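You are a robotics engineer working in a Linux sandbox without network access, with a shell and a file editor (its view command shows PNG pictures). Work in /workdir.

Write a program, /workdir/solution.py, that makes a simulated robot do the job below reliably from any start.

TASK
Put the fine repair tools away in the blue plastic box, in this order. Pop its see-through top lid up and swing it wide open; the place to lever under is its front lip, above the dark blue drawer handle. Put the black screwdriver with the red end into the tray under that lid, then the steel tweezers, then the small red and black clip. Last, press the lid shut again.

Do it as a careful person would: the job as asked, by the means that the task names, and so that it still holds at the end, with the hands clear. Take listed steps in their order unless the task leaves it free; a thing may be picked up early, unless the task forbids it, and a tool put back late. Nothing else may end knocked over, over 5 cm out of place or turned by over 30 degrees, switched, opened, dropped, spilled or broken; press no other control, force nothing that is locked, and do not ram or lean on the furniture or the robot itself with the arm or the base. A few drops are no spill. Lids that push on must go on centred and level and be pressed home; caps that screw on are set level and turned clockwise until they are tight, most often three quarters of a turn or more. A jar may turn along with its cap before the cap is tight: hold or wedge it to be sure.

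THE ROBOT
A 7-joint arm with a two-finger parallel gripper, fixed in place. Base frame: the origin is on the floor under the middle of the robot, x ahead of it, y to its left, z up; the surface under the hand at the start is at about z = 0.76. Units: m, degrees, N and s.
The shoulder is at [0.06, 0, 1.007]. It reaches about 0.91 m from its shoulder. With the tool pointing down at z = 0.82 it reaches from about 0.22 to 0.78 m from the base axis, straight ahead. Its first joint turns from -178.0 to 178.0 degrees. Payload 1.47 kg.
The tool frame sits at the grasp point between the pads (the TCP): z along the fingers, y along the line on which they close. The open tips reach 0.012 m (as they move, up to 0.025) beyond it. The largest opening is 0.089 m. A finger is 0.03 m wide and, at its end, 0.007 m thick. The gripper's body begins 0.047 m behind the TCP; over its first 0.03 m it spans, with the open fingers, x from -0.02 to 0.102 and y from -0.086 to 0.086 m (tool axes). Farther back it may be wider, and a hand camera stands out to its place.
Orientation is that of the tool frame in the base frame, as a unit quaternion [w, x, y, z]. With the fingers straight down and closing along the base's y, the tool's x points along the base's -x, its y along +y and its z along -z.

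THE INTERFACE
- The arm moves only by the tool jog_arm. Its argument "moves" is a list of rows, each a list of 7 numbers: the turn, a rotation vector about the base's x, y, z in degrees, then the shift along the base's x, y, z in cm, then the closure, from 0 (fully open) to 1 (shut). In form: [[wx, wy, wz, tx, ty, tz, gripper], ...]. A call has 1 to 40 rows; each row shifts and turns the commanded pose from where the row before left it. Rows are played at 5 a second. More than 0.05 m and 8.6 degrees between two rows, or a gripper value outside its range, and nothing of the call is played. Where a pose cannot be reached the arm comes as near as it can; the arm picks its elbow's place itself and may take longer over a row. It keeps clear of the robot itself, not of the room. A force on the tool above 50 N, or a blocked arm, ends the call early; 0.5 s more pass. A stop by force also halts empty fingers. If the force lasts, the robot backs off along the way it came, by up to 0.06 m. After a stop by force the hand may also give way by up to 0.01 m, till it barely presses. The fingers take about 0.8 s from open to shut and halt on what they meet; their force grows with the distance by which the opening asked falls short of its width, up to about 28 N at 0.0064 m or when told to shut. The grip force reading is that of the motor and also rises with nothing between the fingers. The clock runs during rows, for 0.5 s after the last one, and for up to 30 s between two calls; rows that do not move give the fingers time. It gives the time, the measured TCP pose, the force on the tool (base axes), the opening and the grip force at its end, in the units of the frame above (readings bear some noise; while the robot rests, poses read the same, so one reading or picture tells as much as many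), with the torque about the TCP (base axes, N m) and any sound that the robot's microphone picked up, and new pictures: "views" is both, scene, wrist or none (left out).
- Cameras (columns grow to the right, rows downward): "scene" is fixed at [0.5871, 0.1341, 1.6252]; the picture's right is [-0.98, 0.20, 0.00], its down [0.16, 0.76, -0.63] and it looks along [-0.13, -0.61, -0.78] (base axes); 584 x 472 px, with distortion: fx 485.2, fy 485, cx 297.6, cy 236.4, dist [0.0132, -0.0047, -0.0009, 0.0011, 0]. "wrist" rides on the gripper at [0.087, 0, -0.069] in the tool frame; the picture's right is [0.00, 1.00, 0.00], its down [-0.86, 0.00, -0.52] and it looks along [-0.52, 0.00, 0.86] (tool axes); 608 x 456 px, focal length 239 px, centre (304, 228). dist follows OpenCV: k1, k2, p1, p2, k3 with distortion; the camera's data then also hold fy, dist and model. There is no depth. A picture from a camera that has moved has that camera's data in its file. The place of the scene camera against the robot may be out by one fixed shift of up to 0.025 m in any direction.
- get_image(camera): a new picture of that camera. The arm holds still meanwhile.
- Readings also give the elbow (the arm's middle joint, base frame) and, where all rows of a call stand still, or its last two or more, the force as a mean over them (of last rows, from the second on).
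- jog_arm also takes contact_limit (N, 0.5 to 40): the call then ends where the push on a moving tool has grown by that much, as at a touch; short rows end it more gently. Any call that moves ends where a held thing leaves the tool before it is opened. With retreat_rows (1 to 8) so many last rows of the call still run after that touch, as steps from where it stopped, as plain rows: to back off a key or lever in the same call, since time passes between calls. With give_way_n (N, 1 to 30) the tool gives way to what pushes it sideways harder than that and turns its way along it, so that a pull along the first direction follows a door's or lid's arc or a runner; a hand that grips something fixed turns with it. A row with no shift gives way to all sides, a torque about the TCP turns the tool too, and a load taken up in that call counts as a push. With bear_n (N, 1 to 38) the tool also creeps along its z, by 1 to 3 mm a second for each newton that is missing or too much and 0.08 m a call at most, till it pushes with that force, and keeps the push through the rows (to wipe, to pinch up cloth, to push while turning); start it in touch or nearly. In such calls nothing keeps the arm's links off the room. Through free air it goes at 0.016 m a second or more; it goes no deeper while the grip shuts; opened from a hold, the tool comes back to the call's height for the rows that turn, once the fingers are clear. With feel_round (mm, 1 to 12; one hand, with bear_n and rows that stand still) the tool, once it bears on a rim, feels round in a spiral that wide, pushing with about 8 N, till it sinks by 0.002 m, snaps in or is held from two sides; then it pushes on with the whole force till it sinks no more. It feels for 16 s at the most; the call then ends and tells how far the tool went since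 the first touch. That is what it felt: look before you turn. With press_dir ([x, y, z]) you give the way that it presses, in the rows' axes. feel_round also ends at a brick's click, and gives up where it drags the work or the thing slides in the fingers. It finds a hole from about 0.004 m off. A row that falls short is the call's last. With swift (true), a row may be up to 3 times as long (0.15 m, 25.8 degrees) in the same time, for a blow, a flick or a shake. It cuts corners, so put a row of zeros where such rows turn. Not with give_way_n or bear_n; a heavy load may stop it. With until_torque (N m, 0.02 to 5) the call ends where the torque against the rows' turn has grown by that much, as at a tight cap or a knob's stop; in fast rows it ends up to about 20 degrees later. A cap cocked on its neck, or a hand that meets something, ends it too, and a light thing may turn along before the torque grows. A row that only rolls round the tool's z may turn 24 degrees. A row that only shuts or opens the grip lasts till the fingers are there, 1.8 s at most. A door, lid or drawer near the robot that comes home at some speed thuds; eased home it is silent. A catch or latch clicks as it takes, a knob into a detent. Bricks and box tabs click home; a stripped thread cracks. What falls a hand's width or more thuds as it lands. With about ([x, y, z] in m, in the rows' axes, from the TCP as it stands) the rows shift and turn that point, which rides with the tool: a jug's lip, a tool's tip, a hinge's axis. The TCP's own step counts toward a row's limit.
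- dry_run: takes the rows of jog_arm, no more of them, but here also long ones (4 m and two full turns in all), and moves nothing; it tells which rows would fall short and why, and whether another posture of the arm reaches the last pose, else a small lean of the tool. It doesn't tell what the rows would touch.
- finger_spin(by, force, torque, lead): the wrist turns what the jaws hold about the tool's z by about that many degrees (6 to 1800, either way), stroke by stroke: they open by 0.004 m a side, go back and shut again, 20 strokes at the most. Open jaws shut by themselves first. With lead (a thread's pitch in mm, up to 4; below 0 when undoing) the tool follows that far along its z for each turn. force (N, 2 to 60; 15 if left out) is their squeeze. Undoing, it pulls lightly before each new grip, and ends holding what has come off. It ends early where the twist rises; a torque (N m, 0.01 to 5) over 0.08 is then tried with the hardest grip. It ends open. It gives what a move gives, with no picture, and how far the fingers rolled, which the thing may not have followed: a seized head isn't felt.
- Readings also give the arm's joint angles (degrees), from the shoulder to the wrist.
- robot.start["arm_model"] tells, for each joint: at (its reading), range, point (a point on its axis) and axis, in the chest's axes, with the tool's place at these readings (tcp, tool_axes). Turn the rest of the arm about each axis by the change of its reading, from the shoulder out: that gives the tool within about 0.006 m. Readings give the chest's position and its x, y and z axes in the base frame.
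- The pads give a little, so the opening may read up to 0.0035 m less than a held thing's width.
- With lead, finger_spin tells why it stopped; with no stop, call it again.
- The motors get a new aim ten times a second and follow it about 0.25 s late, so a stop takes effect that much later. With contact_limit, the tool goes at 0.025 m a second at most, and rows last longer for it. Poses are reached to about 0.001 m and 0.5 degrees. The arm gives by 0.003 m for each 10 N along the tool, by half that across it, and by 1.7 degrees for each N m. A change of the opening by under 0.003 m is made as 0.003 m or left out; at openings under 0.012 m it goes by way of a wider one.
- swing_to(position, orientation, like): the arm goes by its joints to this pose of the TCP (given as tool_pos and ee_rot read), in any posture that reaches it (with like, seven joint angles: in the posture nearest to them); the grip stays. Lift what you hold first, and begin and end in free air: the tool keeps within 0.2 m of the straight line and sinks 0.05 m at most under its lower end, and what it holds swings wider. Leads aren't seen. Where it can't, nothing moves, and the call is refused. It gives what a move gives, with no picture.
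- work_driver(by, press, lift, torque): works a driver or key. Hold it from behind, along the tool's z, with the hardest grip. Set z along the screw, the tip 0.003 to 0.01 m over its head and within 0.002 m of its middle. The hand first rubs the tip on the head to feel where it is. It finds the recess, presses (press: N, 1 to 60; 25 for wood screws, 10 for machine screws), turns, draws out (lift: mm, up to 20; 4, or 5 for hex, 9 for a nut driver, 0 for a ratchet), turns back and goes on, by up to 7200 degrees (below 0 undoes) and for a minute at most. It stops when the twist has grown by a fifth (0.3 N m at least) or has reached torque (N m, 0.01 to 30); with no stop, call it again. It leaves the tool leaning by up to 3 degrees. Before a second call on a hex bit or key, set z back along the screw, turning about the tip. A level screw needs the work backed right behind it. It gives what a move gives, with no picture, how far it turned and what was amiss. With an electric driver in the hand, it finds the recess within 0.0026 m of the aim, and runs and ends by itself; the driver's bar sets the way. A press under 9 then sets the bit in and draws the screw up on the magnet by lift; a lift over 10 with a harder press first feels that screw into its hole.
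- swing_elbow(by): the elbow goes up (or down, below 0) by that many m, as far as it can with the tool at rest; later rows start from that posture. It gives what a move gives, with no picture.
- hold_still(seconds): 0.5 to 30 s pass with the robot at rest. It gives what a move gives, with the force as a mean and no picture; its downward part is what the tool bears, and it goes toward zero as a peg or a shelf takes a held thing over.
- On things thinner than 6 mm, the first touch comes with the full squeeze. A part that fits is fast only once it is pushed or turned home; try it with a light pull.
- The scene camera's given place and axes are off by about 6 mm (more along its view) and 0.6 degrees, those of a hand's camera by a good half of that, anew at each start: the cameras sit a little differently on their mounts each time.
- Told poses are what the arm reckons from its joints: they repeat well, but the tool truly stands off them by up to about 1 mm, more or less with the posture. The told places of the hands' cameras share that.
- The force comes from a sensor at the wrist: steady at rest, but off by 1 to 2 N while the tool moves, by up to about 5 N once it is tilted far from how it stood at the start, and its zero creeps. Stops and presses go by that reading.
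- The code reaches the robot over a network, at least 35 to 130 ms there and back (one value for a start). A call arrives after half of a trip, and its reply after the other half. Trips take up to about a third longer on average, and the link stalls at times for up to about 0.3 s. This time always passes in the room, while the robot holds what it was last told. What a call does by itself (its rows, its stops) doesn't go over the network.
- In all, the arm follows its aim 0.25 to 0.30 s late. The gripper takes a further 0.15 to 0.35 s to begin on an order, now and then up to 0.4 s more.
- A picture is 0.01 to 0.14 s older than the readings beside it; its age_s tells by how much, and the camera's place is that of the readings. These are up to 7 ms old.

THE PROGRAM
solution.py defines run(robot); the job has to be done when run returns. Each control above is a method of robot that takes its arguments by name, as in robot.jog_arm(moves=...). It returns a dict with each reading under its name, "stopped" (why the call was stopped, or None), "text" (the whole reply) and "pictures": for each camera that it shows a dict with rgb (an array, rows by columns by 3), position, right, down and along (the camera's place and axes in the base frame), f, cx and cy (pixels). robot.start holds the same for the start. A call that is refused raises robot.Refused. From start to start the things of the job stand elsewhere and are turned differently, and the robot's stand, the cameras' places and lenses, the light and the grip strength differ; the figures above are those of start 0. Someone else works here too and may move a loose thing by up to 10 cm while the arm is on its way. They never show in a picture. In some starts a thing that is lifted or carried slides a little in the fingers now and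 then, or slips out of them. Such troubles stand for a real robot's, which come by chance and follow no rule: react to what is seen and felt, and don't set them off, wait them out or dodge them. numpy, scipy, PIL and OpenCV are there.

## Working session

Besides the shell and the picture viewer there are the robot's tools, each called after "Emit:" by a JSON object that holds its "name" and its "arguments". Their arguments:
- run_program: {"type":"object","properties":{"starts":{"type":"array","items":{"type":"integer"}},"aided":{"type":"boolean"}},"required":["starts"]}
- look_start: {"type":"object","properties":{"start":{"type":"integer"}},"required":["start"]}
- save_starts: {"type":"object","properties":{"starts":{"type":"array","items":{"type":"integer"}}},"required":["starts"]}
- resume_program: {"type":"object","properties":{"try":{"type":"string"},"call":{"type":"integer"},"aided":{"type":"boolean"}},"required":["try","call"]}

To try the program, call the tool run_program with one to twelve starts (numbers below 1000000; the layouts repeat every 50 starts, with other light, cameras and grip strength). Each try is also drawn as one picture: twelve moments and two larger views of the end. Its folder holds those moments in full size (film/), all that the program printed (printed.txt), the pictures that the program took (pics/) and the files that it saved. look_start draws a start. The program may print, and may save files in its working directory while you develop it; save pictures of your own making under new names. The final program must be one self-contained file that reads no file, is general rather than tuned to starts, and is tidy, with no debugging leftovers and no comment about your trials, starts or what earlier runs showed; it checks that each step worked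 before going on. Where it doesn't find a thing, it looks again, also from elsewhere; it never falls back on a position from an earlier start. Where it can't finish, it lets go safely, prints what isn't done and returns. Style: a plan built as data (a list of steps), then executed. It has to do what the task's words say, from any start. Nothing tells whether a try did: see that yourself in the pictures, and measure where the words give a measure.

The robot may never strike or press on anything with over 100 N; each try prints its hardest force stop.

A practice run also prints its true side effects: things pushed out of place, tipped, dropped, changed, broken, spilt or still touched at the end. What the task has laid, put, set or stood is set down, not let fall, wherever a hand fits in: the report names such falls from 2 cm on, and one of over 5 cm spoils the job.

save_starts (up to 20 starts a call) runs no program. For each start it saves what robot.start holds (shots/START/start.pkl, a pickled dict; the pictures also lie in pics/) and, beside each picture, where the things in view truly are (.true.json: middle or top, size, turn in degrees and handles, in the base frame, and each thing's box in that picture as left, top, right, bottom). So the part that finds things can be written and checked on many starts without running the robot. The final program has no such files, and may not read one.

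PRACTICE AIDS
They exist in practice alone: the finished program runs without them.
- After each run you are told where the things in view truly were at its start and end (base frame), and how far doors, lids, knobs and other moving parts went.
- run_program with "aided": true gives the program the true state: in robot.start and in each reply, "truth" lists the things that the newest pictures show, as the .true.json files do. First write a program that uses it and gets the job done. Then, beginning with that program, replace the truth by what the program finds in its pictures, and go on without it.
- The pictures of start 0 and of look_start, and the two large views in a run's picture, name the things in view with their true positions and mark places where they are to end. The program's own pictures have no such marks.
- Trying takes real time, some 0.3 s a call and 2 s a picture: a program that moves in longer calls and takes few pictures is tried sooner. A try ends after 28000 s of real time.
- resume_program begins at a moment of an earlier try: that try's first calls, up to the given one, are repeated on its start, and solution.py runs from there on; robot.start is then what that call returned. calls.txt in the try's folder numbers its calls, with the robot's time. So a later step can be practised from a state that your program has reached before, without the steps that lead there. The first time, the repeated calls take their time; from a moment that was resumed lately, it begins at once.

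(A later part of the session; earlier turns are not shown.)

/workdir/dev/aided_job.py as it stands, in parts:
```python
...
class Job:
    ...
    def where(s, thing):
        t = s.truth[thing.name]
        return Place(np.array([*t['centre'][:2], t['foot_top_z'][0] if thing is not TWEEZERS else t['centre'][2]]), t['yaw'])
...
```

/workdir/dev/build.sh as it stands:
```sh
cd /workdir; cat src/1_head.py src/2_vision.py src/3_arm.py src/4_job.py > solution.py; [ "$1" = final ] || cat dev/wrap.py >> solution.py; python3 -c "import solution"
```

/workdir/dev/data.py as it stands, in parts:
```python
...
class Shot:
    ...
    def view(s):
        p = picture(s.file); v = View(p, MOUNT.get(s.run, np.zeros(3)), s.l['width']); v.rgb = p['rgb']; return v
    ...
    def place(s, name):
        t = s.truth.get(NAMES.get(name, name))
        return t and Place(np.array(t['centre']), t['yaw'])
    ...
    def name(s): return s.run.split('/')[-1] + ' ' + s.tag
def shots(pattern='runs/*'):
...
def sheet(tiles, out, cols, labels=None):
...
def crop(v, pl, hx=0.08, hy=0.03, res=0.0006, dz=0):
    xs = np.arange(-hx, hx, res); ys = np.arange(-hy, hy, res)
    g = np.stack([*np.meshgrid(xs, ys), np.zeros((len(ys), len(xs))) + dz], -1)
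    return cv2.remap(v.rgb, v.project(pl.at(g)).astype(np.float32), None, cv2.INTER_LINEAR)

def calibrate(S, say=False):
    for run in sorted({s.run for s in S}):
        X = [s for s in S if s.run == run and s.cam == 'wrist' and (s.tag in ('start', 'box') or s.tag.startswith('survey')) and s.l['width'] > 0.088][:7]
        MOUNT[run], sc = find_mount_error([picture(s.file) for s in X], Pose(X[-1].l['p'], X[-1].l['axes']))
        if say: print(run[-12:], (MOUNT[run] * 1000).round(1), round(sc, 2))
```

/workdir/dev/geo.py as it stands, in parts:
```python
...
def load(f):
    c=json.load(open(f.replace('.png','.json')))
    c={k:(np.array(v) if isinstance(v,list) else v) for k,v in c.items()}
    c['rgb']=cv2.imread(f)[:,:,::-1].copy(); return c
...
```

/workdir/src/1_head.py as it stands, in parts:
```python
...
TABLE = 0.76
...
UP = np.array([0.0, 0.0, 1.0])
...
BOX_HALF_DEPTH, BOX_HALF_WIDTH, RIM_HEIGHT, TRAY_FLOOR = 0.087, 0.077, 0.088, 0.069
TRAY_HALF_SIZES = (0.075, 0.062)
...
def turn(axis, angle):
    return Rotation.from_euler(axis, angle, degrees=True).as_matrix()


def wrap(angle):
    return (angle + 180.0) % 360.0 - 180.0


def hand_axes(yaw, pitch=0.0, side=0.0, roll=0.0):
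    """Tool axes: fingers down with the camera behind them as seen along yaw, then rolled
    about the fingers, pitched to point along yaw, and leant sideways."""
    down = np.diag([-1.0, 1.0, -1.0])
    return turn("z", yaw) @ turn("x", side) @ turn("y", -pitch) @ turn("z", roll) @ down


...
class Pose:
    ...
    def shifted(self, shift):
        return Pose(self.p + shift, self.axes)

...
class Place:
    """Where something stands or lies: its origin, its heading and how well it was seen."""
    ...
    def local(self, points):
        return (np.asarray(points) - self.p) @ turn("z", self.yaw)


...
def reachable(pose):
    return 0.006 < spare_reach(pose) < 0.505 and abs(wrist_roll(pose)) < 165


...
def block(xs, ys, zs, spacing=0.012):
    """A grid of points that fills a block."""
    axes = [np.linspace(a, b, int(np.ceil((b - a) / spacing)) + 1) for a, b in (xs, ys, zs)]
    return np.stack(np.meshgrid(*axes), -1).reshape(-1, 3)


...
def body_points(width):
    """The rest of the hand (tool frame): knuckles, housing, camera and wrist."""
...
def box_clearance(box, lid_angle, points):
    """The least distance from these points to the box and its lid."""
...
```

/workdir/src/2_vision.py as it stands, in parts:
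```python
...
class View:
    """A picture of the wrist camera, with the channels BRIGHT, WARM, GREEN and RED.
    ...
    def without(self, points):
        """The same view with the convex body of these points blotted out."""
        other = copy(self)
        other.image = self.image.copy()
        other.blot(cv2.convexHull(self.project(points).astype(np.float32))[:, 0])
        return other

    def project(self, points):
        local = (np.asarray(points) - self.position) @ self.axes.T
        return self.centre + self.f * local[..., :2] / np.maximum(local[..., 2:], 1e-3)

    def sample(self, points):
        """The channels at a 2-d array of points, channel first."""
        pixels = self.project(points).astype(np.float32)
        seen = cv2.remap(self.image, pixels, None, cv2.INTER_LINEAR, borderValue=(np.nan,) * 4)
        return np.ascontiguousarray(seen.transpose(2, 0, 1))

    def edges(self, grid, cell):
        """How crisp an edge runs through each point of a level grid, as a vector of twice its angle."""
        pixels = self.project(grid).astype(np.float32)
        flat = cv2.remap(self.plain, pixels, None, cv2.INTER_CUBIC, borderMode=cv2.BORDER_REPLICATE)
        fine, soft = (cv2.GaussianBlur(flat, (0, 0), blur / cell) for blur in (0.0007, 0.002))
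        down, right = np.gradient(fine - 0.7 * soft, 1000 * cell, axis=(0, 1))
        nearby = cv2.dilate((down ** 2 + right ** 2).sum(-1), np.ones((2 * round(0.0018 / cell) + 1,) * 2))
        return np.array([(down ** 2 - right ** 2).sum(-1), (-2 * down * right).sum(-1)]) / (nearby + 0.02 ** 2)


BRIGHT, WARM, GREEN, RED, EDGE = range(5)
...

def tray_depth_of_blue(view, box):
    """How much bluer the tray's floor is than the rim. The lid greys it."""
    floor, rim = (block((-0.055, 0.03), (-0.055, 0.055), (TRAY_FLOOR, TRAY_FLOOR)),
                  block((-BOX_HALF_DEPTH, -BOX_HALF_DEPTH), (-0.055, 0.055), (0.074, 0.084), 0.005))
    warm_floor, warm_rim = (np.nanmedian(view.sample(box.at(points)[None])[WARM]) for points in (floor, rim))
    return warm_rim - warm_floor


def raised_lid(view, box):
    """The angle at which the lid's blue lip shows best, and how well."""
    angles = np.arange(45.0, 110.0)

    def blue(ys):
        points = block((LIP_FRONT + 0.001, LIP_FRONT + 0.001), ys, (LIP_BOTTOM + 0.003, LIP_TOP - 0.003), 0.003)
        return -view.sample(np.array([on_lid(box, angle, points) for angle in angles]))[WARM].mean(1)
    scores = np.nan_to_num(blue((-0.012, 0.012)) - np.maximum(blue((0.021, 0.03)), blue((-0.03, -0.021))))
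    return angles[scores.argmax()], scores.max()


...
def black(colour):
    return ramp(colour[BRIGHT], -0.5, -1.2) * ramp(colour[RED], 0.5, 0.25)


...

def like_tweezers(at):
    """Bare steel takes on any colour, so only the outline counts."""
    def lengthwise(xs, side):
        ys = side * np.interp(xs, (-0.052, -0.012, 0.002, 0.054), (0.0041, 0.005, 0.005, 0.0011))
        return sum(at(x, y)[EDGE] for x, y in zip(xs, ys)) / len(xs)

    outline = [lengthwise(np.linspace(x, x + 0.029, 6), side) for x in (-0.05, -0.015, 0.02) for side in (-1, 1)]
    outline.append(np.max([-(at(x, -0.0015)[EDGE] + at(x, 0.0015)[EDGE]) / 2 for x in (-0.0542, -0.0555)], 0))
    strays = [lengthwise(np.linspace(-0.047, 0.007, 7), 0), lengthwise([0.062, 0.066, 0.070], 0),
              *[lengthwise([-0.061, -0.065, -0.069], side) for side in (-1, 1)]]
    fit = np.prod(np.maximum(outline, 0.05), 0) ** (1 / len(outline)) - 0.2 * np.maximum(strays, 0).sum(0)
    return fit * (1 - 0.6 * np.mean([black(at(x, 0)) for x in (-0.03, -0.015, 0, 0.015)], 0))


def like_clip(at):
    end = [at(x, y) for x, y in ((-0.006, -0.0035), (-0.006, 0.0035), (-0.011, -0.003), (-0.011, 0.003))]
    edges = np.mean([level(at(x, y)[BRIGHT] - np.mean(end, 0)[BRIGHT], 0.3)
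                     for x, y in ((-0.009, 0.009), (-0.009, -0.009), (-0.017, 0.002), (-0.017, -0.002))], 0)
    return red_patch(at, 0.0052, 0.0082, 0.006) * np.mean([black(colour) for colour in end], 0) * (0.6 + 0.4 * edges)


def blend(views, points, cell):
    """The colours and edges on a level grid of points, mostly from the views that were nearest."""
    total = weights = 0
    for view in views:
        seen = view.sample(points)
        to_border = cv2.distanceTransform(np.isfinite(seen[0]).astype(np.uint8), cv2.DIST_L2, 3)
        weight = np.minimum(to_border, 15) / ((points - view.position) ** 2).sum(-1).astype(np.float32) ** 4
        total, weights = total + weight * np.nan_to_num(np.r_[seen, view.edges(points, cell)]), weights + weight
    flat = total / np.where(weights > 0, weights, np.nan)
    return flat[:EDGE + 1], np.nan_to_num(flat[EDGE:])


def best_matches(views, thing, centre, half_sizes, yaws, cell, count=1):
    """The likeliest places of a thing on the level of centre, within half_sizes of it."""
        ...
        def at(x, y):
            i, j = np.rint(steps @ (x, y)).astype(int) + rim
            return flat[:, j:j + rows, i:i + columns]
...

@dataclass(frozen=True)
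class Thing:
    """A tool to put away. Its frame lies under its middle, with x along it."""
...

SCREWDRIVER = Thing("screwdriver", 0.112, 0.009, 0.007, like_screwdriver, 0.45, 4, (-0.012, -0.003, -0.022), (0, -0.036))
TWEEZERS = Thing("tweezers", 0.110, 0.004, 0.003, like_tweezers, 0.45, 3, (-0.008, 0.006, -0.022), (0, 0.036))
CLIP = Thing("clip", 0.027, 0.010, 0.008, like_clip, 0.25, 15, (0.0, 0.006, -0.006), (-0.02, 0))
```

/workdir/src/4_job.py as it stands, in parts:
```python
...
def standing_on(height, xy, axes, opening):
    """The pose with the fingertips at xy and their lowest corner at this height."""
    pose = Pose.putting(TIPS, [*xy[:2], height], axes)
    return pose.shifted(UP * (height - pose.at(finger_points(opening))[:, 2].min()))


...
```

```bash
cd /workdir && grep -h 'lay_pose\|grip_for screw' runs/011_start{14,37,7,26,20}/printed.txt | cut -c1-150 | awk '{k=$2$3$8$9$10; if(k!=p)print; p=k}'; cat > dev/lay.py <<'E'
import sys; sys.path.insert(0,'/workdir')
exec(''.join(open(f'/workdir/src/{f}').read() for f in ('1_head.py','2_vision.py','3_arm.py','4_job.py')))
for bx,by in ((0.575,-0.57),(0.575,-0.52),(0.525,-0.57)):
  box=Place(np.array([bx,by,TABLE]),0)
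  print('box',bx,by,' least side for pitch 0,5,10,15,20,25 (clearance mm)')
  for x,y in ((-.012,.036),(-.012,.024),(-.012,.006),(-.012,-.012),(-.012,-.036),(-.04,-.025),(-.04,0)):
    out=[]
    for pitch in range(0,30,5):
        for side in range(0,40,3):
            p=standing_on(TABLE+TRAY_FLOOR,box.at([x,y,0]),hand_axes(0,pitch,-side),0.01)
            if reachable(p) and reachable(p.shifted(UP*.045)): break
        out.append(f"{side:2d} ({1000*box_clearance(box,91,p.at(body_points(0.02))):2.0f})")
    print('  ',x,y,*out)
E
python3 dev/lay.py
```

```text
  95.6 grip_for screwdriver -> <[0.7155, -0.3239, 0.7626] h32 pitch10 side0 spare0.017> [0.7130 -0.3255 0.760 y-148 s0.30]
 116.8 grip_for screwdriver -> <[0.7799, -0.2656, 0.7645] h55 pitch-0 side-12 spare0.011> [0.7868 -0.2558 0.760 y55 s0.53]
 134.8 lay_pose screwdriver -> <[0.5571, -0.5579, 0.8316] h-0 pitch0 side-12 spare0.014> 
 215.9 lay_pose tweezers -> <[0.5633, -0.5348, 0.8309] h-0 pitch0 side-9 spare0.015> 
 231.5 lay_pose tweezers -> <[0.5696, -0.5333, 0.8309] h12 pitch0 side-9 spare0.017> 
 356.3 lay_pose clip -> <[0.5385, -0.5815, 0.8315] h10 pitch-0 side-12 spare0.015> 
  97.4 grip_for screwdriver -> <[0.7801, -0.2653, 0.7645] h56 pitch-0 side-12 spare0.011> [0.7868 -0.2553 0.760 y56 s0.58]
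 121.4 grip_for screwdriver -> <[0.7799, -0.2651, 0.7645] h55 pitch-0 side-12 spare0.011> [0.7868 -0.2553 0.760 y55 s0.68]
 135.5 lay_pose screwdriver -> <[0.5627, -0.5463, 0.8315] h0 pitch-0 side-12 spare0.017> 
 173.2 grip_for screwdriver -> <[0.7006, -0.3061, 0.76] h39 pitch-0 side0 spare0.015> [0.7099 -0.2985 0.760 y39 s0.53]
 193.4 grip_for screwdriver -> <[0.7012, -0.3062, 0.76] h40 pitch-0 side0 spare0.014> [0.7104 -0.2985 0.760 y40 s0.58]
 196.9 grip_for screwdriver -> <[0.7011, -0.3051, 0.76] h39 pitch-0 side0 spare0.015> [0.7104 -0.2975 0.760 y39 s0.56]
 207.6 lay_pose screwdriver -> <[0.5623, -0.5468, 0.8315] h0 pitch-0 side-12 spare0.017> 
 288.8 lay_pose tweezers -> <[0.5635, -0.5348, 0.8309] h0 pitch-0 side-9 spare0.015> 
 304.3 lay_pose tweezers -> <[0.5708, -0.5332, 0.8309] h12 pitch-0 side-9 spare0.017> 
 344.0 lay_pose clip -> <[0.5534, -0.5586, 0.8316] h0 pitch0 side-12 spare0.016> 
 400.3 lay_pose clip -> <[0.553, -0.5587, 0.8315] h0 pitch-0 side-12 spare0.016> 
  95.1 grip_for screwdriver -> <[0.7785, -0.218, 0.7662] h56 pitch20 side-3 spare0.010> [0.7855 -0.2082 0.760 y55 s0.49]
 131.7 lay_pose screwdriver -> <[0.5641, -0.5568, 0.8342] h-0 pitch20 side0 spare0.029> 
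 394.7 lay_pose clip -> <[0.556, -0.5132, 0.8296] h2 pitch-0 side-3 spare0.015> 
  96.7 grip_for screwdriver -> <[0.73, -0.2173, 0.76] h56 pitch-0 side0 spare0.020> [0.7367 -0.2074 0.760 y56 s0.48]
 131.1 lay_pose screwdriver -> <[0.5153, -0.558, 0.8303] h0 pitch-0 side-6 spare0.020> 
 102.2 grip_for screwdriver -> <[0.7285, -0.2185, 0.76] h55 pitch-0 side0 spare0.021> [0.7354 -0.2087 0.760 y55 s0.52]
 136.8 lay_pose screwdriver -> <[0.5121, -0.5564, 0.8303] h0 pitch0 side-6 spare0.025> 
 414.8 lay_pose tweezers -> <[0.5138, -0.4842, 0.829] h0 pitch-0 side0 spare0.054> 
 467.7 lay_pose clip -> <[0.5037, -0.5203, 0.829] h0 pitch-0 side0 spare0.034> 
box 0.575 -0.57  least side for pitch 0,5,10,15,20,25 (clearance mm)
   -0.012 0.036  9 (10)  6 (11)  0 (13)  0 (12)  0 (11)  0 ( 9)
   -0.012 0.024 12 ( 8)  9 ( 9)  3 (11)  0 (12)  0 (11)  0 ( 9)
   -0.012 0.006 15 ( 7) 12 ( 8)  6 (10)  3 (11)  0 (11)  0 ( 9)
   -0.012 -0.012 21 ( 3) 15 ( 6) 12 ( 7)  6 ( 9)  3 ( 9)  0 ( 9)
   -0.012 -0.036 24 ( 2) 21 ( 3) 15 ( 6) 12 ( 6)  9 ( 7)  6 ( 7)
   -0.04 -0.025 18 ( 5) 12 ( 8)  9 ( 9)  6 ( 9)  0 (11)  0 ( 9)
   -0.04 0 12 ( 8)  6 (11)  3 (11)  0 (12)  0 (11)  0 ( 9)
box 0.575 -0.52  least side for pitch 0,5,10,15,20,25 (clearance mm)
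   -0.012 0.036  0 (14)  0 (13)  0 (13)  0 (12)  0 (11)  0 ( 9)
   -0.012 0.024  3 (12)  0 (13)  0 (13)  0 (12)  0 (11)  0 ( 9)
   -0.012 0.006  6 (11)  0 (13)  0 (13)  0 (12)  0 (11)  0 ( 9)
   -0.012 -0.012  9 (10)  6 (11)  0 (13)  0 (12)  0 (11)  0 ( 9)
   -0.012 -0.036 15 ( 7)  9 ( 9)  6 (10)  0 (12)  0 (11)  0 ( 9)
   -0.04 -0.025  6 (11)  3 (12)  0 (13)  0 (12)  0 (11)  0 ( 9)
   -0.04 0  3 (12)  0 (13)  0 (13)  0 (12)  0 (11)  0 ( 9)
box 0.525 -0.57  least side for pitch 0,5,10,15,20,25 (clearance mm)
   -0.012 0.036  0 (14)  0 (13)  0 (13)  0 (12)  0 (11)  0 ( 9)
   -0.012 0.024  3 (12)  0 (13)  0 (13)  0 (12)  0 (11)  0 ( 9)
   -0.012 0.006  6 (11)  3 (12)  0 (13)  0 (12)  0 (11)  0 ( 9)
   -0.012 -0.012  9 (10)  6 (11)  3 (11)  0 (12)  0 (11)  0 ( 9)
   -0.012 -0.036 15 ( 7) 12 ( 8)  9 ( 9)  3 (11)  0 (11)  0 ( 9)
   -0.04 -0.025  9 (10)  6 (11)  0 (13)  0 (12)  0 (11)  0 ( 9)
   -0.04 0  3 (12)  0 (13)  0 (13)  0 (12)  0 (11)  0 ( 9)
```

```bash
cd /workdir && python3 - <<'E'
p='src/2_vision.py'; s=open(p).read()
a=s.index('def tray_depth_of_blue'); b=s.index('def raised_lid'); s=s[:a]+s[b:]
a=s.index('def blend'); b=s.index('@dataclass(frozen=True)\nclass Thing')
s=s[:a]+'''def best_matches(view, thing, middle, half_sizes, yaws, cell, count=1):
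    """The likeliest places of a thing within half_sizes of the middle, turned from it by one of the yaws."""
    rim = int((thing.length / 2 + 0.022) / cell)
    columns, rows = (2 * int(half / cell) + 1 for half in half_sizes)
    xs, ys = (cell * (np.arange(n + 2 * rim) - n // 2 - rim) for n in (columns, rows))
    grid = middle.at(np.dstack([*np.meshgrid(xs, ys), np.full((len(ys), len(xs)), thing.seen_at)]))
    flat, edges = view.sample(grid)[[BRIGHT, WARM, GREEN, RED, BRIGHT]], view.edges(grid, cell)
    hidden = np.isnan(flat[BRIGHT])
    best, headings = np.zeros((2, rows, columns))
    for yaw in yaws:
        steps = turn("z", yaw)[:2, :2] / cell
        flat[EDGE] = np.where(hidden, 0.15, np.tensordot(turn("z", 2 * yaw)[:2, 0], edges, 1))

        def at(x, y):
            i, j = np.rint(steps @ (x, y)).astype(int) + rim
            return flat[:, j:j + rows, i:i + columns]
        scores = thing.likeness(at)
        headings[scores > best] = yaw
        best = np.fmax(best, scores)
    places, apart = [], int(0.03 / cell)
    for _ in range(count):
        j, i = np.unravel_index(best.argmax(), best.shape)
        places.append(Place(middle.at([xs[i + rim], ys[j + rim], 0]), wrap(middle.yaw + headings[j, i]), best[j, i]))
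        best[max(j - apart, 0):j + apart, max(i - apart, 0):i + apart] = 0
    return places


def sight_near(view, thing, guess, within=(0.008, 0.008)):
    """The thing's exact place near a guess."""
    return best_matches(view, thing, guess, within, thing.turn_step * np.linspace(-1.5, 1.5, 13), 0.0005)[0]


def sightings(view, thing, middle, half_sizes):
    """A few likely places of a thing, the best first."""
    coarse = best_matches(view, thing, middle, half_sizes, np.arange(0, 360, thing.turn_step), 0.0016, 4)
    return sorted((sight_near(view, thing, place) for place in coarse), key=lambda place: -place.score)


def sightings_on_table(view, thing):
    """Likely places of a thing on the part of the table that the view shows well."""
    heading = np.degrees(np.arctan2(view.axes[0, 0], -view.axes[0, 1]))
    foot, height = Place(np.r_[view.position[:2], TABLE], heading), view.position[2] - TABLE
    middle = replace(foot, p=foot.at([0.55 * height, 0, 0]))
    return sightings(view, thing, middle, (0.7 * height, 0.85 * height))


'''+s[b:]
s=s.replace("(0, -0.036))\nTWEEZERS","(0, 0.035))\nTWEEZERS").replace("(-0.008, 0.006, -0.022), (0, 0.036))","(-0.008, 0.006, -0.022), (0, 0.005))").replace("(-0.02, 0))","(-0.04, -0.025))")
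open(p,'w').write(s)
E
cat > dev/sv.py <<'E'
exec(open('/workdir/dev/data.py').read())
import time
thing={'s':SCREWDRIVER,'t':TWEEZERS,'c':CLIP}[sys.argv[1]]
S=[s for s in shots(sys.argv[2]) if s.cam=='wrist']; calibrate(S)
F=[]
for run in sorted({s.run for s in S}):
    X=[s for s in S if s.run==run and s.tag.startswith('survey')][:6]
    t=X[-1].place(thing.name)
    if t is None: continue
    V=[s.view.without(X[-1].box.at(block((-.091,.087),(-.077,.077),(0,.088),1))) for s in X]
    t0=time.time()
    c=sorted([(p,v) for v in V for p in sightings_on_table(v,thing)],key=lambda p:-p[0].score)
    ok=lambda p:np.linalg.norm((p.p-t.p)[:2])<0.02
    print(run[-12:],len(X),' '.join(f"{p.score:.2f}{'*' if ok(p) else ' '}" for p,v in c[:8]),f'  {time.time()-t0:.1f}s',flush=True)
    F+=[(p,v,run) for p,v in c if not ok(p)][:2]
F.sort(key=lambda r:-r[0].score)
sheet([crop(v,p,dz=thing.seen_at) for p,v,r in F[:12]],f'v/f{sys.argv[1]}.png',6,[f'{p.score:.2f} {r[-7:]} {p.p[:2].round(2)}' for p,v,r in F[:12]])
E
(python3 dev/sv.py t 'runs/01*' > /tmp/o1 &  (python3 dev/sv.py s 'runs/01*'; python3 dev/sv.py c 'runs/01*')  > /tmp/o2; wait); cat /tmp/o1 /tmp/o2; python3 -c "
import cv2,numpy as np
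cv2.imwrite('/workdir/v/a.png',np.vstack([cv2.imread(f'/workdir/v/f{k}.png') for k in 'tsc']))"
```

```text
/010_start10 6 0.33  0.27* 0.23  0.23  0.23  0.22  0.21  0.21    18.6s
s/010_start2 6 0.65* 0.39  0.33  0.26  0.25  0.24  0.23  0.23    19.6s
/011_start12 6 0.70* 0.70* 0.31  0.31  0.28  0.28  0.27  0.26    18.6s
/011_start14 6 0.70* 0.67* 0.29  0.27  0.25  0.25  0.25  0.23    18.3s
/011_start20 6 0.27  0.27  0.26  0.25* 0.24  0.23  0.22  0.22    18.0s
/011_start23 6 0.60* 0.27  0.27  0.26  0.26  0.25  0.24  0.23    17.2s
/011_start25 6 0.73* 0.26  0.23  0.21  0.21  0.21  0.20  0.20    17.1s
/011_start26 6 0.75* 0.28  0.28  0.24  0.24  0.22  0.22  0.22    16.9s
s/011_start3 6 0.54* 0.45* 0.28  0.26  0.26  0.25  0.23  0.21    17.7s
/011_start36 6 0.63* 0.24  0.23  0.23  0.22  0.21  0.21  0.21    17.7s
/011_start37 6 0.39* 0.30* 0.25  0.24  0.22  0.22  0.22  0.22    19.5s
s/011_start7 6 0.81* 0.71* 0.29  0.28  0.25  0.25  0.25  0.24    18.9s
/010_start10 6 0.07  0.05  0.04  0.03  0.03  0.03  0.02  0.02    30.0s
s/010_start2 6 0.16  0.08  0.06  0.04  0.04  0.04  0.04  0.03    30.3s
/011_start12 6 0.29  0.20  0.15  0.04  0.03  0.02  0.01  0.01    29.3s
/011_start14 6 0.04  0.03  0.02  0.02  0.02  0.01  0.01  0.01    27.8s
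/011_start20 6 0.07  0.04  0.03  0.03  0.03  0.03  0.02  0.01    27.8s
/011_start23 6 0.21  0.12  0.10  0.08  0.05  0.05  0.04  0.03    27.9s
/011_start25 6 0.06  0.04  0.04  0.02  0.02  0.02  0.01  0.00    28.8s
/011_start26 6 0.09  0.06  0.06  0.04  0.04  0.03  0.03  0.03    29.5s
s/011_start3 6 0.09  0.07  0.05  0.04  0.04  0.03  0.03  0.02    27.9s
/011_start36 6 0.16  0.08  0.04  0.04  0.04  0.04  0.04  0.04    26.8s
/011_start37 6 0.10  0.08  0.07  0.07  0.06  0.03  0.03  0.02    30.6s
s/011_start7 6 0.15  0.08  0.04  0.03  0.02  0.02  0.00  0.00    30.2s
/010_start10 6 0.62* 0.01  0.01  0.01  0.00  0.00  0.00  0.00    7.0s
s/010_start2 6 0.57* 0.56* 0.01  0.01  0.00  0.00  0.00  0.00    6.9s
/011_start12 6 0.51* 0.40* 0.00  0.00  0.00  0.00  0.00  0.00    6.6s
/011_start14 6 0.62* 0.52* 0.00  0.00  0.00  0.00  0.00  0.00    6.8s
/011_start20 6 0.54* 0.51* 0.01  0.01  0.01  0.00  0.00  0.00    6.6s
/011_start23 6 0.49* 0.46* 0.01  0.01  0.00  0.00  0.00  0.00    6.7s
/011_start25 6 0.59* 0.01  0.01  0.01  0.00  0.00  0.00  0.00    6.9s
/011_start26 6 0.59* 0.02* 0.02  0.01  0.01  0.00  0.00  0.00    6.8s
s/011_start3 6 0.65* 0.01  0.01  0.00  0.00  0.00  0.00  0.00    6.6s
/011_start36 6 0.58* 0.45* 0.03  0.01  0.00  0.00  0.00  0.00    6.3s
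/011_start37 6 0.59* 0.04  0.04  0.04  0.04  0.00* 0.00  0.00    6.6s
s/011_start7 6 0.53* 0.00  0.00  0.00  0.00  0.00  0.00  0.00    6.6s
```

View /workdir/v/a.png

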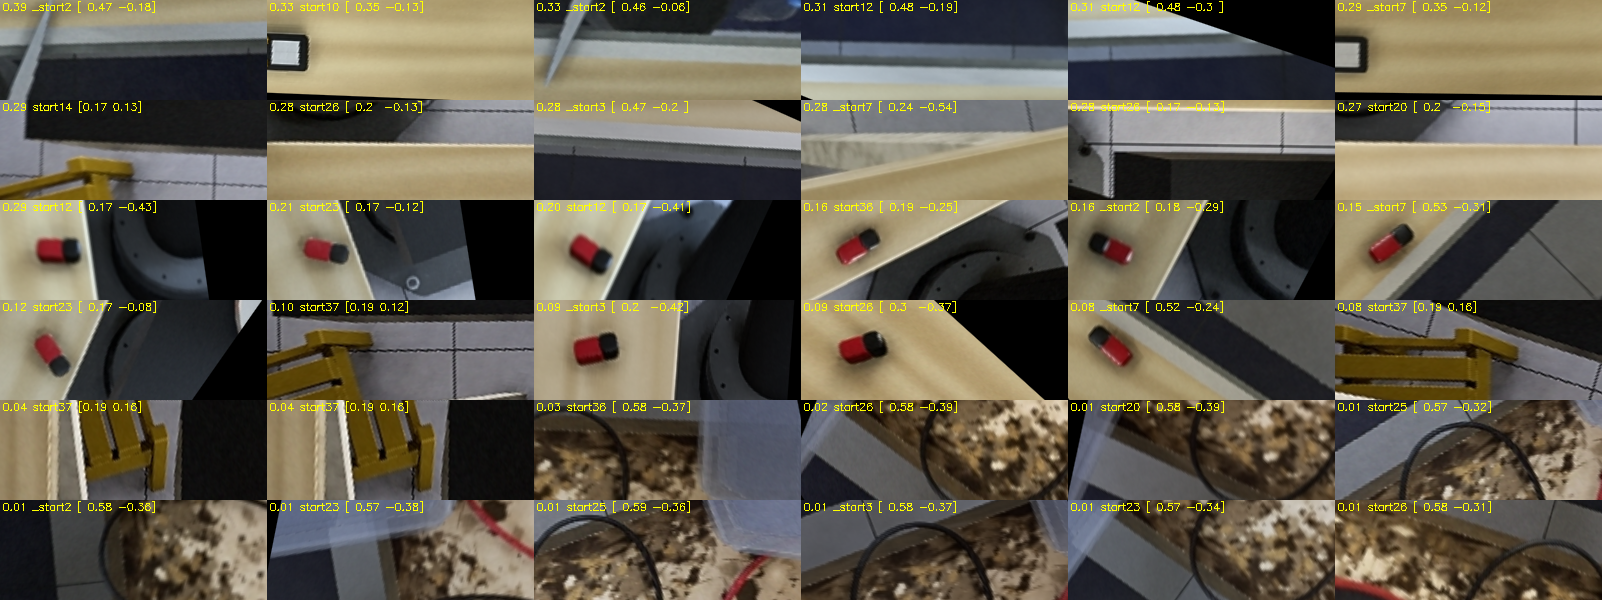

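```bash
cd /workdir && sed -i 's/np.arctan2(view.axes\[0, 0\], -view.axes\[0, 1\])/np.arctan2(view.axes[1, 1], view.axes[1, 0])/' src/2_vision.py
((python3 dev/sv.py t 'runs/01*'; python3 dev/sv.py c 'runs/01*') > /tmp/o1 &  (python3 dev/sv.py s 'runs/01*')  > /tmp/o2; wait); cat /tmp/o1 /tmp/o2; python3 -c "
import cv2,numpy as np
cv2.imwrite('/workdir/v/a.png',np.vstack([cv2.imread(f'/workdir/v/f{k}.png') for k in 'tsc']))"
```

```text
/010_start10 6 0.47* 0.44* 0.39  0.39  0.38  0.33  0.31  0.31    17.2s
s/010_start2 6 0.66* 0.63* 0.56* 0.50* 0.41  0.38  0.38  0.38    17.4s
/011_start12 6 0.71* 0.70* 0.45* 0.43* 0.42  0.40  0.40  0.36    16.0s
/011_start14 6 0.68* 0.66* 0.66* 0.39  0.37  0.36  0.33* 0.33    14.6s
/011_start20 6 0.68* 0.56* 0.52* 0.47  0.45* 0.42  0.41  0.36    14.9s
/011_start23 6 0.62* 0.48* 0.40  0.38  0.34  0.34  0.32  0.30    14.0s
/011_start25 6 0.78* 0.72* 0.35  0.31  0.30  0.29  0.29  0.28    13.7s
/011_start26 6 0.76* 0.53* 0.49* 0.40  0.38  0.35  0.34  0.31    14.0s
s/011_start3 6 0.54* 0.48* 0.46* 0.45* 0.45  0.36  0.36  0.33    13.4s
/011_start36 6 0.62* 0.44  0.44* 0.42  0.39  0.35* 0.34  0.33    13.5s
/011_start37 6 0.36  0.34  0.33  0.30  0.29  0.26  0.26* 0.26    14.7s
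s/011_start7 6 0.78* 0.70* 0.52* 0.51* 0.38  0.36  0.33  0.32    15.9s
/010_start10 6 0.62* 0.61* 0.56* 0.39  0.37  0.15  0.09  0.08    5.6s
s/010_start2 6 0.57* 0.56* 0.41  0.39  0.12  0.12  0.12  0.05    5.4s
/011_start12 6 0.51* 0.41* 0.35  0.34  0.05  0.04  0.01  0.01    5.6s
/011_start14 6 0.61* 0.52* 0.51* 0.43  0.36  0.30* 0.12  0.08    5.4s
/011_start20 6 0.55* 0.49* 0.38  0.34  0.12  0.09  0.08  0.07    5.4s
/011_start23 6 0.49* 0.46* 0.35  0.30  0.06  0.06  0.05  0.04    5.4s
/011_start25 6 0.61* 0.59* 0.58* 0.46* 0.34  0.28  0.16  0.15    5.5s
/011_start26 6 0.66* 0.59* 0.58* 0.40  0.39  0.17  0.12  0.12    5.5s
s/011_start3 6 0.65* 0.51* 0.38  0.37  0.17  0.16  0.14  0.08    5.6s
/011_start36 6 0.58* 0.45* 0.35  0.33  0.12  0.11  0.08  0.07    5.3s
/011_start37 6 0.62* 0.61* 0.59* 0.57* 0.43  0.37  0.20  0.14    5.6s
s/011_start7 6 0.56* 0.53* 0.52* 0.44* 0.44  0.35  0.24* 0.14    5.4s
/010_start10 6 0.46* 0.29  0.28  0.26  0.26  0.26  0.26  0.24*   26.9s
s/010_start2 6 0.45* 0.34* 0.32  0.31  0.28  0.27  0.27  0.27    27.1s
/011_start12 6 0.44* 0.35* 0.29  0.29  0.29  0.28  0.28  0.27    23.4s
/011_start14 6 0.32  0.31  0.29* 0.27  0.26* 0.26  0.24  0.19    22.5s
/011_start20 6 0.48* 0.36* 0.29  0.29  0.28  0.26  0.26  0.24    22.2s
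/011_start23 6 0.56* 0.27  0.27  0.25  0.25  0.24  0.24  0.22    21.9s
/011_start25 6 0.60* 0.31  0.30  0.29  0.27  0.27  0.26  0.26    21.5s
/011_start26 6 0.48* 0.34* 0.31  0.30  0.29  0.28  0.28  0.27    25.0s
s/011_start3 6 0.54* 0.36* 0.32  0.29  0.29  0.28  0.27  0.26    23.0s
/011_start36 6 0.58* 0.29  0.28  0.28  0.28  0.25  0.25  0.20    22.5s
/011_start37 6 0.59* 0.35  0.34  0.32  0.32  0.31  0.30  0.28    23.6s
s/011_start7 6 0.31* 0.27  0.26  0.26  0.26  0.26  0.21  0.20    21.2s
```

View /workdir/v/a.png

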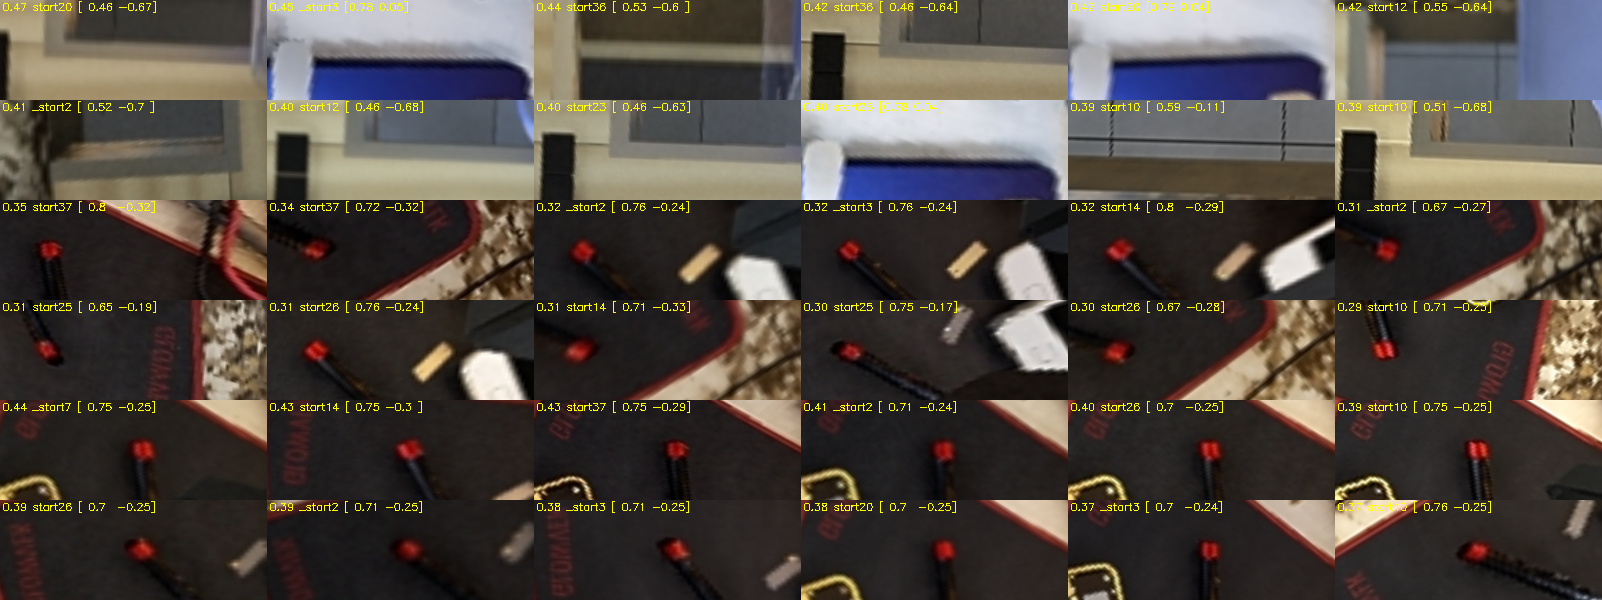

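```bash
cd /workdir && cat > dev/tw4.py <<'E'
exec(open('/workdir/dev/data.py').read())
P=dict(a=0,s=0.0007,soft=0.002,reach=0.0018,k=0.7,noise=0.02,ten=0)
def edges(self, grid, cell):
        pixels = self.project(grid).astype(np.float32)
        px=np.linalg.norm(grid.mean((0,1))-self.position)/self.f
        sig=max(P['s'],P['a']*px)
        flat = cv2.remap(self.plain, pixels, None, cv2.INTER_CUBIC, borderMode=cv2.BORDER_REPLICATE)
        fine, soft = (cv2.GaussianBlur(flat, (0, 0), blur / cell) for blur in (sig, sig*P['soft']/0.0007))
        down, right = np.gradient(fine - P['k']*soft, 1000 * cell, axis=(0, 1))
        nearby = cv2.dilate((down ** 2 + right ** 2).sum(-1), np.ones((2 * round(P['reach'] / cell) + 1,) * 2))
        return np.array([(down ** 2 - right ** 2).sum(-1), (-2 * down * right).sum(-1)]) / (nearby + P['noise'] ** 2)
View.edges=edges
S=[s for s in shots('runs/01*') if s.cam=='wrist']; calibrate(S)
R=[]
for run in sorted({s.run for s in S}):
    X=[s for s in S if s.run==run and s.tag.startswith('survey')][:6]
    t=X[-1].place('tweezers')
    V=[s.view.without(X[-1].box.at(block((-.091,.087),(-.077,.077),(0,.088),1))) for s in X]
    R.append((run,t,V))
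cache='/tmp/falses.pkl'
if not os.path.exists(cache):
    F=[[(k,p.p,p.yaw) for k,v in enumerate(V) for p in sightings_on_table(v,TWEEZERS) if np.linalg.norm((p.p-t.p)[:2])>0.03 and p.score>0.28] for run,t,V in R]
    pickle.dump(F,open(cache,'wb'))
F=pickle.load(open(cache,'rb'))
P0=dict(P)
for a in sys.argv[1:]:
    P.update(P0); P.update(eval('dict('+a+')'))
    T=[max(sight_near(v,TWEEZERS,t).score for v in V) for run,t,V in R]
    G=[max(sight_near(V[k],TWEEZERS,Place(p,y),(.003,.003)).score for k,p,y in f) for (run,t,V),f in zip(R,F)]
    print(a,'\n  T',np.round(T,2),'\n  F',np.round(G,2),' margin',np.sort(np.subtract(T,G))[:4].round(2),flush=True)
E
python3 dev/tw4.py "" "a=0.6" "a=0.75" "a=0.75,soft=0.0015" "a=0.6,k=0.4" "a=0.6,reach=0.0025" "a=0.6,noise=0.035" "a=0.6,noise=0.012"
```

```text
 
  T [0.46 0.65 0.7  0.69 0.72 0.65 0.78 0.77 0.51 0.65 0.45 0.82] 
  F [0.42 0.41 0.44 0.39 0.49 0.43 0.38 0.41 0.42 0.44 0.36 0.38]  margin [0.04 0.09 0.1  0.21]
a=0.6 
  T [0.51 0.71 0.72 0.72 0.73 0.67 0.81 0.78 0.57 0.69 0.52 0.84] 
  F [0.46 0.46 0.48 0.44 0.5  0.48 0.39 0.46 0.43 0.48 0.39 0.38]  margin [0.05 0.13 0.14 0.19]
a=0.75 
  T [0.57 0.75 0.73 0.76 0.74 0.71 0.88 0.8  0.61 0.71 0.58 0.86] 
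  F [0.46 0.48 0.5  0.46 0.52 0.52 0.39 0.48 0.48 0.55 0.41 0.37]  margin [0.12 0.13 0.16 0.16]
a=0.75,soft=0.0015 
  T [0.56 0.74 0.71 0.75 0.72 0.69 0.87 0.8  0.6  0.71 0.57 0.85] 
  F [0.45 0.46 0.49 0.43 0.52 0.49 0.38 0.49 0.45 0.51 0.39 0.36]  margin [0.11 0.14 0.18 0.2 ]
a=0.6,k=0.4 
  T [0.55 0.72 0.71 0.76 0.76 0.69 0.83 0.8  0.61 0.69 0.53 0.84] 
  F [0.51 0.48 0.53 0.47 0.54 0.49 0.42 0.51 0.53 0.52 0.43 0.39]  margin [0.04 0.08 0.11 0.16]
a=0.6,reach=0.0025 
  T [0.49 0.68 0.7  0.7  0.71 0.65 0.81 0.77 0.55 0.67 0.5  0.81] 
  F [0.42 0.45 0.47 0.44 0.52 0.45 0.39 0.45 0.4  0.47 0.38 0.38]  margin [0.08 0.12 0.15 0.18]
a=0.6,noise=0.035 
  T [0.5  0.7  0.64 0.71 0.68 0.65 0.81 0.78 0.54 0.67 0.52 0.83] 
  F [0.43 0.42 0.42 0.41 0.46 0.44 0.37 0.44 0.41 0.46 0.35 0.36]  margin [0.07 0.13 0.17 0.2 ]
a=0.6,noise=0.012 
  T [0.52 0.72 0.74 0.72 0.74 0.68 0.81 0.78 0.59 0.69 0.51 0.84] 
  F [0.49 0.47 0.54 0.5  0.54 0.5  0.4  0.47 0.53 0.51 0.41 0.4 ]  margin [0.03 0.05 0.11 0.18]
```

```bash
cd /workdir && python3 - <<'E'
p='dev/tw4.py'; s=open(p).read()
s=s.replace("P=dict(a=0,s=0.0007,soft=0.002,","P=dict(w=0,w0=0.2,hm=0,fl=0.05,a=0.75,s=0.0006,soft=0.0016,")
s=s.replace("View.edges=edges",'''View.edges=edges
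def like(at):
    def lengthwise(xs, side):
        ys = side * np.interp(xs, (-0.052, -0.012, 0.002, 0.054), (0.0041, 0.005, 0.005, 0.0011))
        return sum(at(x, y)[EDGE] for x, y in zip(xs, ys)) / len(xs)
    outline = [lengthwise(np.linspace(x, x + 0.029, 6), side) for x in (-0.05, -0.015, 0.02) for side in (-1, 1)]
    outline.append(np.max([-(at(x, -0.0015)[EDGE] + at(x, 0.0015)[EDGE]) / 2 for x in (-0.0542, -0.0555)], 0))
    strays = [lengthwise(np.linspace(-0.047, 0.007, 7), 0), lengthwise([0.062, 0.066, 0.070], 0),
              *[lengthwise([-0.061, -0.065, -0.069], side) for side in (-1, 1)]]
    more=np.max([sum(at(x,side*y)[EDGE] for x in (0.046,0.052,0.058,0.064))/4 for side in (-1,1) for y in (0.004,0.0055,0.007)],0)
    o=np.maximum(outline,P['fl'])
    fit = (1/np.mean(1/o,0) if P['hm'] else np.prod(o, 0) ** (1 / len(outline))) - P['w0'] * np.maximum(strays, 0).sum(0)-P['w']*np.maximum(more,0)
    return fit * (1 - 0.6 * np.mean([black(at(x, 0)) for x in (-0.03, -0.015, 0, 0.015)], 0))
TWEEZERS=replace(TWEEZERS,likeness=like)''')
open(p,'w').write(s)
E
python3 dev/tw4.py "" "w=0.2" "w=0.35" "hm=1" "hm=1,w=0.2" "w0=0.35,w=0.2" "w=0.2,noise=0.03"
```

```text
 
  T [0.56 0.74 0.72 0.75 0.73 0.69 0.87 0.8  0.6  0.71 0.57 0.85] 
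  F [0.45 0.47 0.49 0.44 0.52 0.5  0.38 0.48 0.46 0.52 0.39 0.36]  margin [0.11 0.13 0.18 0.19]
w=0.2 
  T [0.53 0.72 0.68 0.71 0.66 0.67 0.86 0.76 0.54 0.68 0.52 0.82] 
  F [0.38 0.47 0.42 0.38 0.41 0.36 0.35 0.39 0.43 0.44 0.38 0.32]  margin [0.11 0.14 0.16 0.24]
w=0.35 
  T [0.51 0.72 0.65 0.68 0.6  0.65 0.85 0.73 0.51 0.66 0.49 0.8 ] 
  F [0.38 0.47 0.39 0.35 0.38 0.3  0.33 0.37 0.41 0.39 0.38 0.3 ]  margin [0.11 0.11 0.13 0.22]
hm=1 
  T [0.55 0.73 0.7  0.75 0.71 0.69 0.87 0.79 0.59 0.7  0.56 0.85] 
  F [0.41 0.45 0.42 0.41 0.49 0.42 0.36 0.46 0.41 0.44 0.36 0.32]  margin [0.14 0.18 0.2  0.22]
hm=1,w=0.2 
  T [0.52 0.71 0.67 0.71 0.64 0.66 0.86 0.75 0.53 0.67 0.52 0.82] 
  F [0.35 0.45 0.38 0.36 0.38 0.29 0.33 0.38 0.38 0.34 0.35 0.29]  margin [0.15 0.17 0.17 0.26]
w0=0.35,w=0.2 
  T [0.49 0.71 0.67 0.69 0.65 0.62 0.86 0.72 0.53 0.67 0.48 0.82] 
  F [0.36 0.45 0.38 0.35 0.36 0.35 0.28 0.34 0.39 0.41 0.35 0.32]  margin [0.13 0.13 0.13 0.25]
w=0.2,noise=0.03 
  T [0.52 0.71 0.62 0.71 0.62 0.65 0.86 0.76 0.51 0.67 0.53 0.83] 
  F [0.36 0.43 0.38 0.36 0.37 0.33 0.33 0.38 0.4  0.42 0.35 0.27]  margin [0.11 0.16 0.19 0.24]
```

```bash
cd /workdir && python3 - <<'E'
p='src/2_vision.py'; s=open(p).read()
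a=s.index('def like_tweezers'); b=s.index('def like_clip')
s=s[:a]+'''def like_tweezers(at):
    """Bare steel takes on any colour, so what counts is an outline that tapers and ends."""
    def lengthwise(xs, ys):
        return sum(at(x, y)[EDGE] for x, y in np.broadcast(xs, ys)) / len(xs)

    outline = [np.maximum(*[-lengthwise([x, x], (-0.0015, 0.0015)) for x in (-0.0542, -0.0555)])]
    for xs in np.split(np.linspace(-0.05, 0.049, 18), 3):
        half_widths = np.interp(xs, (-0.052, -0.012, 0.002, 0.054), (0.0041, 0.005, 0.005, 0.0011))
        outline += [lengthwise(xs, half_widths), lengthwise(xs, -half_widths)]
    strays = [lengthwise(np.linspace(-0.047, 0.007, 7), 0), lengthwise((0.062, 0.066, 0.070), 0),
              *[lengthwise((-0.061, -0.065, -0.069), y) for y in (-0.004, 0.004)],
              np.max([lengthwise((0.046, 0.052, 0.058, 0.064), side * y)
                      for side in (-1, 1) for y in (0.004, 0.0055, 0.007)], 0)]
    fit = 1 / np.mean(1 / np.maximum(outline, 0.05), 0) - 0.2 * np.maximum(strays, 0).sum(0)
    return fit * (1 - 0.6 * np.mean([black(at(x, 0)) for x in (-0.03, -0.015, 0, 0.015)], 0))


'''+s[b:]
s=s.replace('''        fine, soft = (cv2.GaussianBlur(flat, (0, 0), blur / cell) for blur in (0.0007, 0.002))
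''','''        blur = max(0.0006, 0.75 * np.linalg.norm(grid.mean((0, 1)) - self.position) / self.f) / cell
        fine, soft = cv2.GaussianBlur(flat, (0, 0), blur), cv2.GaussianBlur(flat, (0, 0), 2.3 * blur)
''')
s=s.replace('like_tweezers, 0.45, 3,','like_tweezers, 0.47, 3,')
open(p,'w').write(s)
E
cat > dev/tray.py <<'E'
exec(open('/workdir/dev/data.py').read())
S=[s for s in shots(sys.argv[1]) if s.cam=='wrist']; calibrate(S)
for thing in (SCREWDRIVER,TWEEZERS,CLIP):
    T=[];F=[];H=[]
    for s in S:
        if s.tag.startswith('over') and thing.name in s.tag:
            t=s.place(thing.name)
            if t and t.p[2]>0.85:
                t=replace(t,p=t.p-UP*(0.0045 if thing is not TWEEZERS else 0))
                p=sight_near(s.view,thing,t,(0.025,0.003)); H.append((round(p.score,2),round(t.local(p.p)[0]*1000)))
        if not (s.tag.startswith('tray') or s.tag=='opened'): continue
        t=s.place(thing.name); v=s.view
        c=sightings(v,thing,replace(s.box,p=s.box.at([0,0,TRAY_FLOOR])),TRAY_HALF_SIZES)
        inside=t is not None and abs(t.p[2]-0.833)<0.01
        ok=[inside and np.linalg.norm((p.p-t.p)[:2])<0.012 for p in c]
        if inside: T.append((max([p.score for p,o in zip(c,ok) if o],default=0),s.name[4:]))
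        F+=[(p.score,s.name[4:],s.box.local(p.p)[:2].round(3).tolist()) for p,o in zip(c,ok) if not o][:1]
    print(thing.name,len(T),'\n T',[(round(a,2),b) for a,b in sorted(T)[:8]],'\n F',[(round(a,2),b,c) for a,b,c in sorted(F)[::-1][:5]],'\n held',sorted(H))
E
python3 dev/tray.py 'runs/01*'
```

```text
screwdriver 50 
 T [(np.float64(0.49), 'start12 tray steel tweezers'), (np.float64(0.5), 'start14 tray steel tweezers'), (np.float64(0.5), 'start20 tray red clip'), (np.float64(0.51), 'start20 tray steel tweezers'), (np.float64(0.52), 'start23 tray steel tweezers'), (np.float64(0.52), 'start23 tray steel tweezers'), (np.float64(0.53), 'start23 tray steel tweezers'), (np.float64(0.54), 'start26 tray steel tweezers')] 
 F [(np.float64(0.14), 'start14 tray steel tweezers', [-0.011, 0.057]), (np.float64(0.13), 'start37 tray red clip', [-0.022, 0.059]), (np.float64(0.13), 'start14 tray red clip', [-0.012, 0.057]), (np.float64(0.11), 'start14 tray steel tweezers', [-0.004, 0.049]), (np.float64(0.1), 'start37 tray steel tweezers', [-0.007, 0.054])] 
 held [(np.float64(0.41), -2), (np.float64(0.41), -1), (np.float64(0.42), -3), (np.float64(0.44), -1), (np.float64(0.45), -1), (np.float64(0.46), -2), (np.float64(0.51), -2), (np.float64(0.55), -2), (np.float64(0.55), -2), (np.float64(0.58), 0), (np.float64(0.59), -3)]
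tweezers 20 
 T [(np.float64(0.14), 'start14 tray steel tweezers'), (np.float64(0.21), 'start37 tray red clip'), (np.float64(0.21), 'start37 tray steel tweezers'), (np.float64(0.21), 'start14 tray steel tweezers'), (np.float64(0.22), 'start14 tray red clip'), (np.float64(0.22), 'start37 tray red clip'), (np.float64(0.26), 'start14 tray steel tweezers'), (np.float64(0.58), 'start12 tray steel tweezers')] 
 F [(np.float64(0.28), 'start25 opened', [0.072, 0.017]), (np.float64(0.25), 'start7 tray steel tweezers', [0.075, 0.01]), (np.float64(0.25), 'start37 tray precision screwdriver', [0.075, 0.015]), (np.float64(0.25), 'start23 tray steel tweezers', [0.0, -0.036]), (np.float64(0.25), 'start7 tray precision screwdriver', [0.075, 0.01])] 
 held [(np.float64(0.17), 1), (np.float64(0.19), 2), (np.float64(0.2), 0), (np.float64(0.21), 0), (np.float64(0.23), -1), (np.float64(0.24), -1), (np.float64(0.25), 0)]
clip 9 
 T [(np.float64(0.49), 'start12 tray red clip'), (np.float64(0.51), 'start37 tray red clip'), (np.float64(0.51), 'start7 tray red clip'), (np.float64(0.53), 'start2 tray red clip'), (np.float64(0.54), 'start3 tray red clip'), (np.float64(0.55), 'start20 tray red clip'), (np.float64(0.55), 'start10 tray red clip'), (np.float64(0.58), 'start36 tray red clip')] 
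 F [(np.float64(0.02), 'start14 tray red clip', [-0.051, 0.025]), (np.float64(0.01), 'start14 tray steel tweezers', [-0.05, 0.026]), (np.float64(0.0), 'start7 tray steel tweezers', [-0.082, -0.069]), (np.float64(0.0), 'start7 tray steel tweezers', [-0.082, -0.069]), (np.float64(0.0), 'start7 tray steel tweezers', [-0.082, -0.069])] 
 held [(np.float64(0.0), -25), (np.float64(0.0), -25), (np.float64(0.0), -25), (np.float64(0.0), -25), (np.float64(0.0), -25), (np.float64(0.0), -25), (np.float64(0.0), -25), (np.float64(0.03), -3), (np.float64(0.45), 2)]
```

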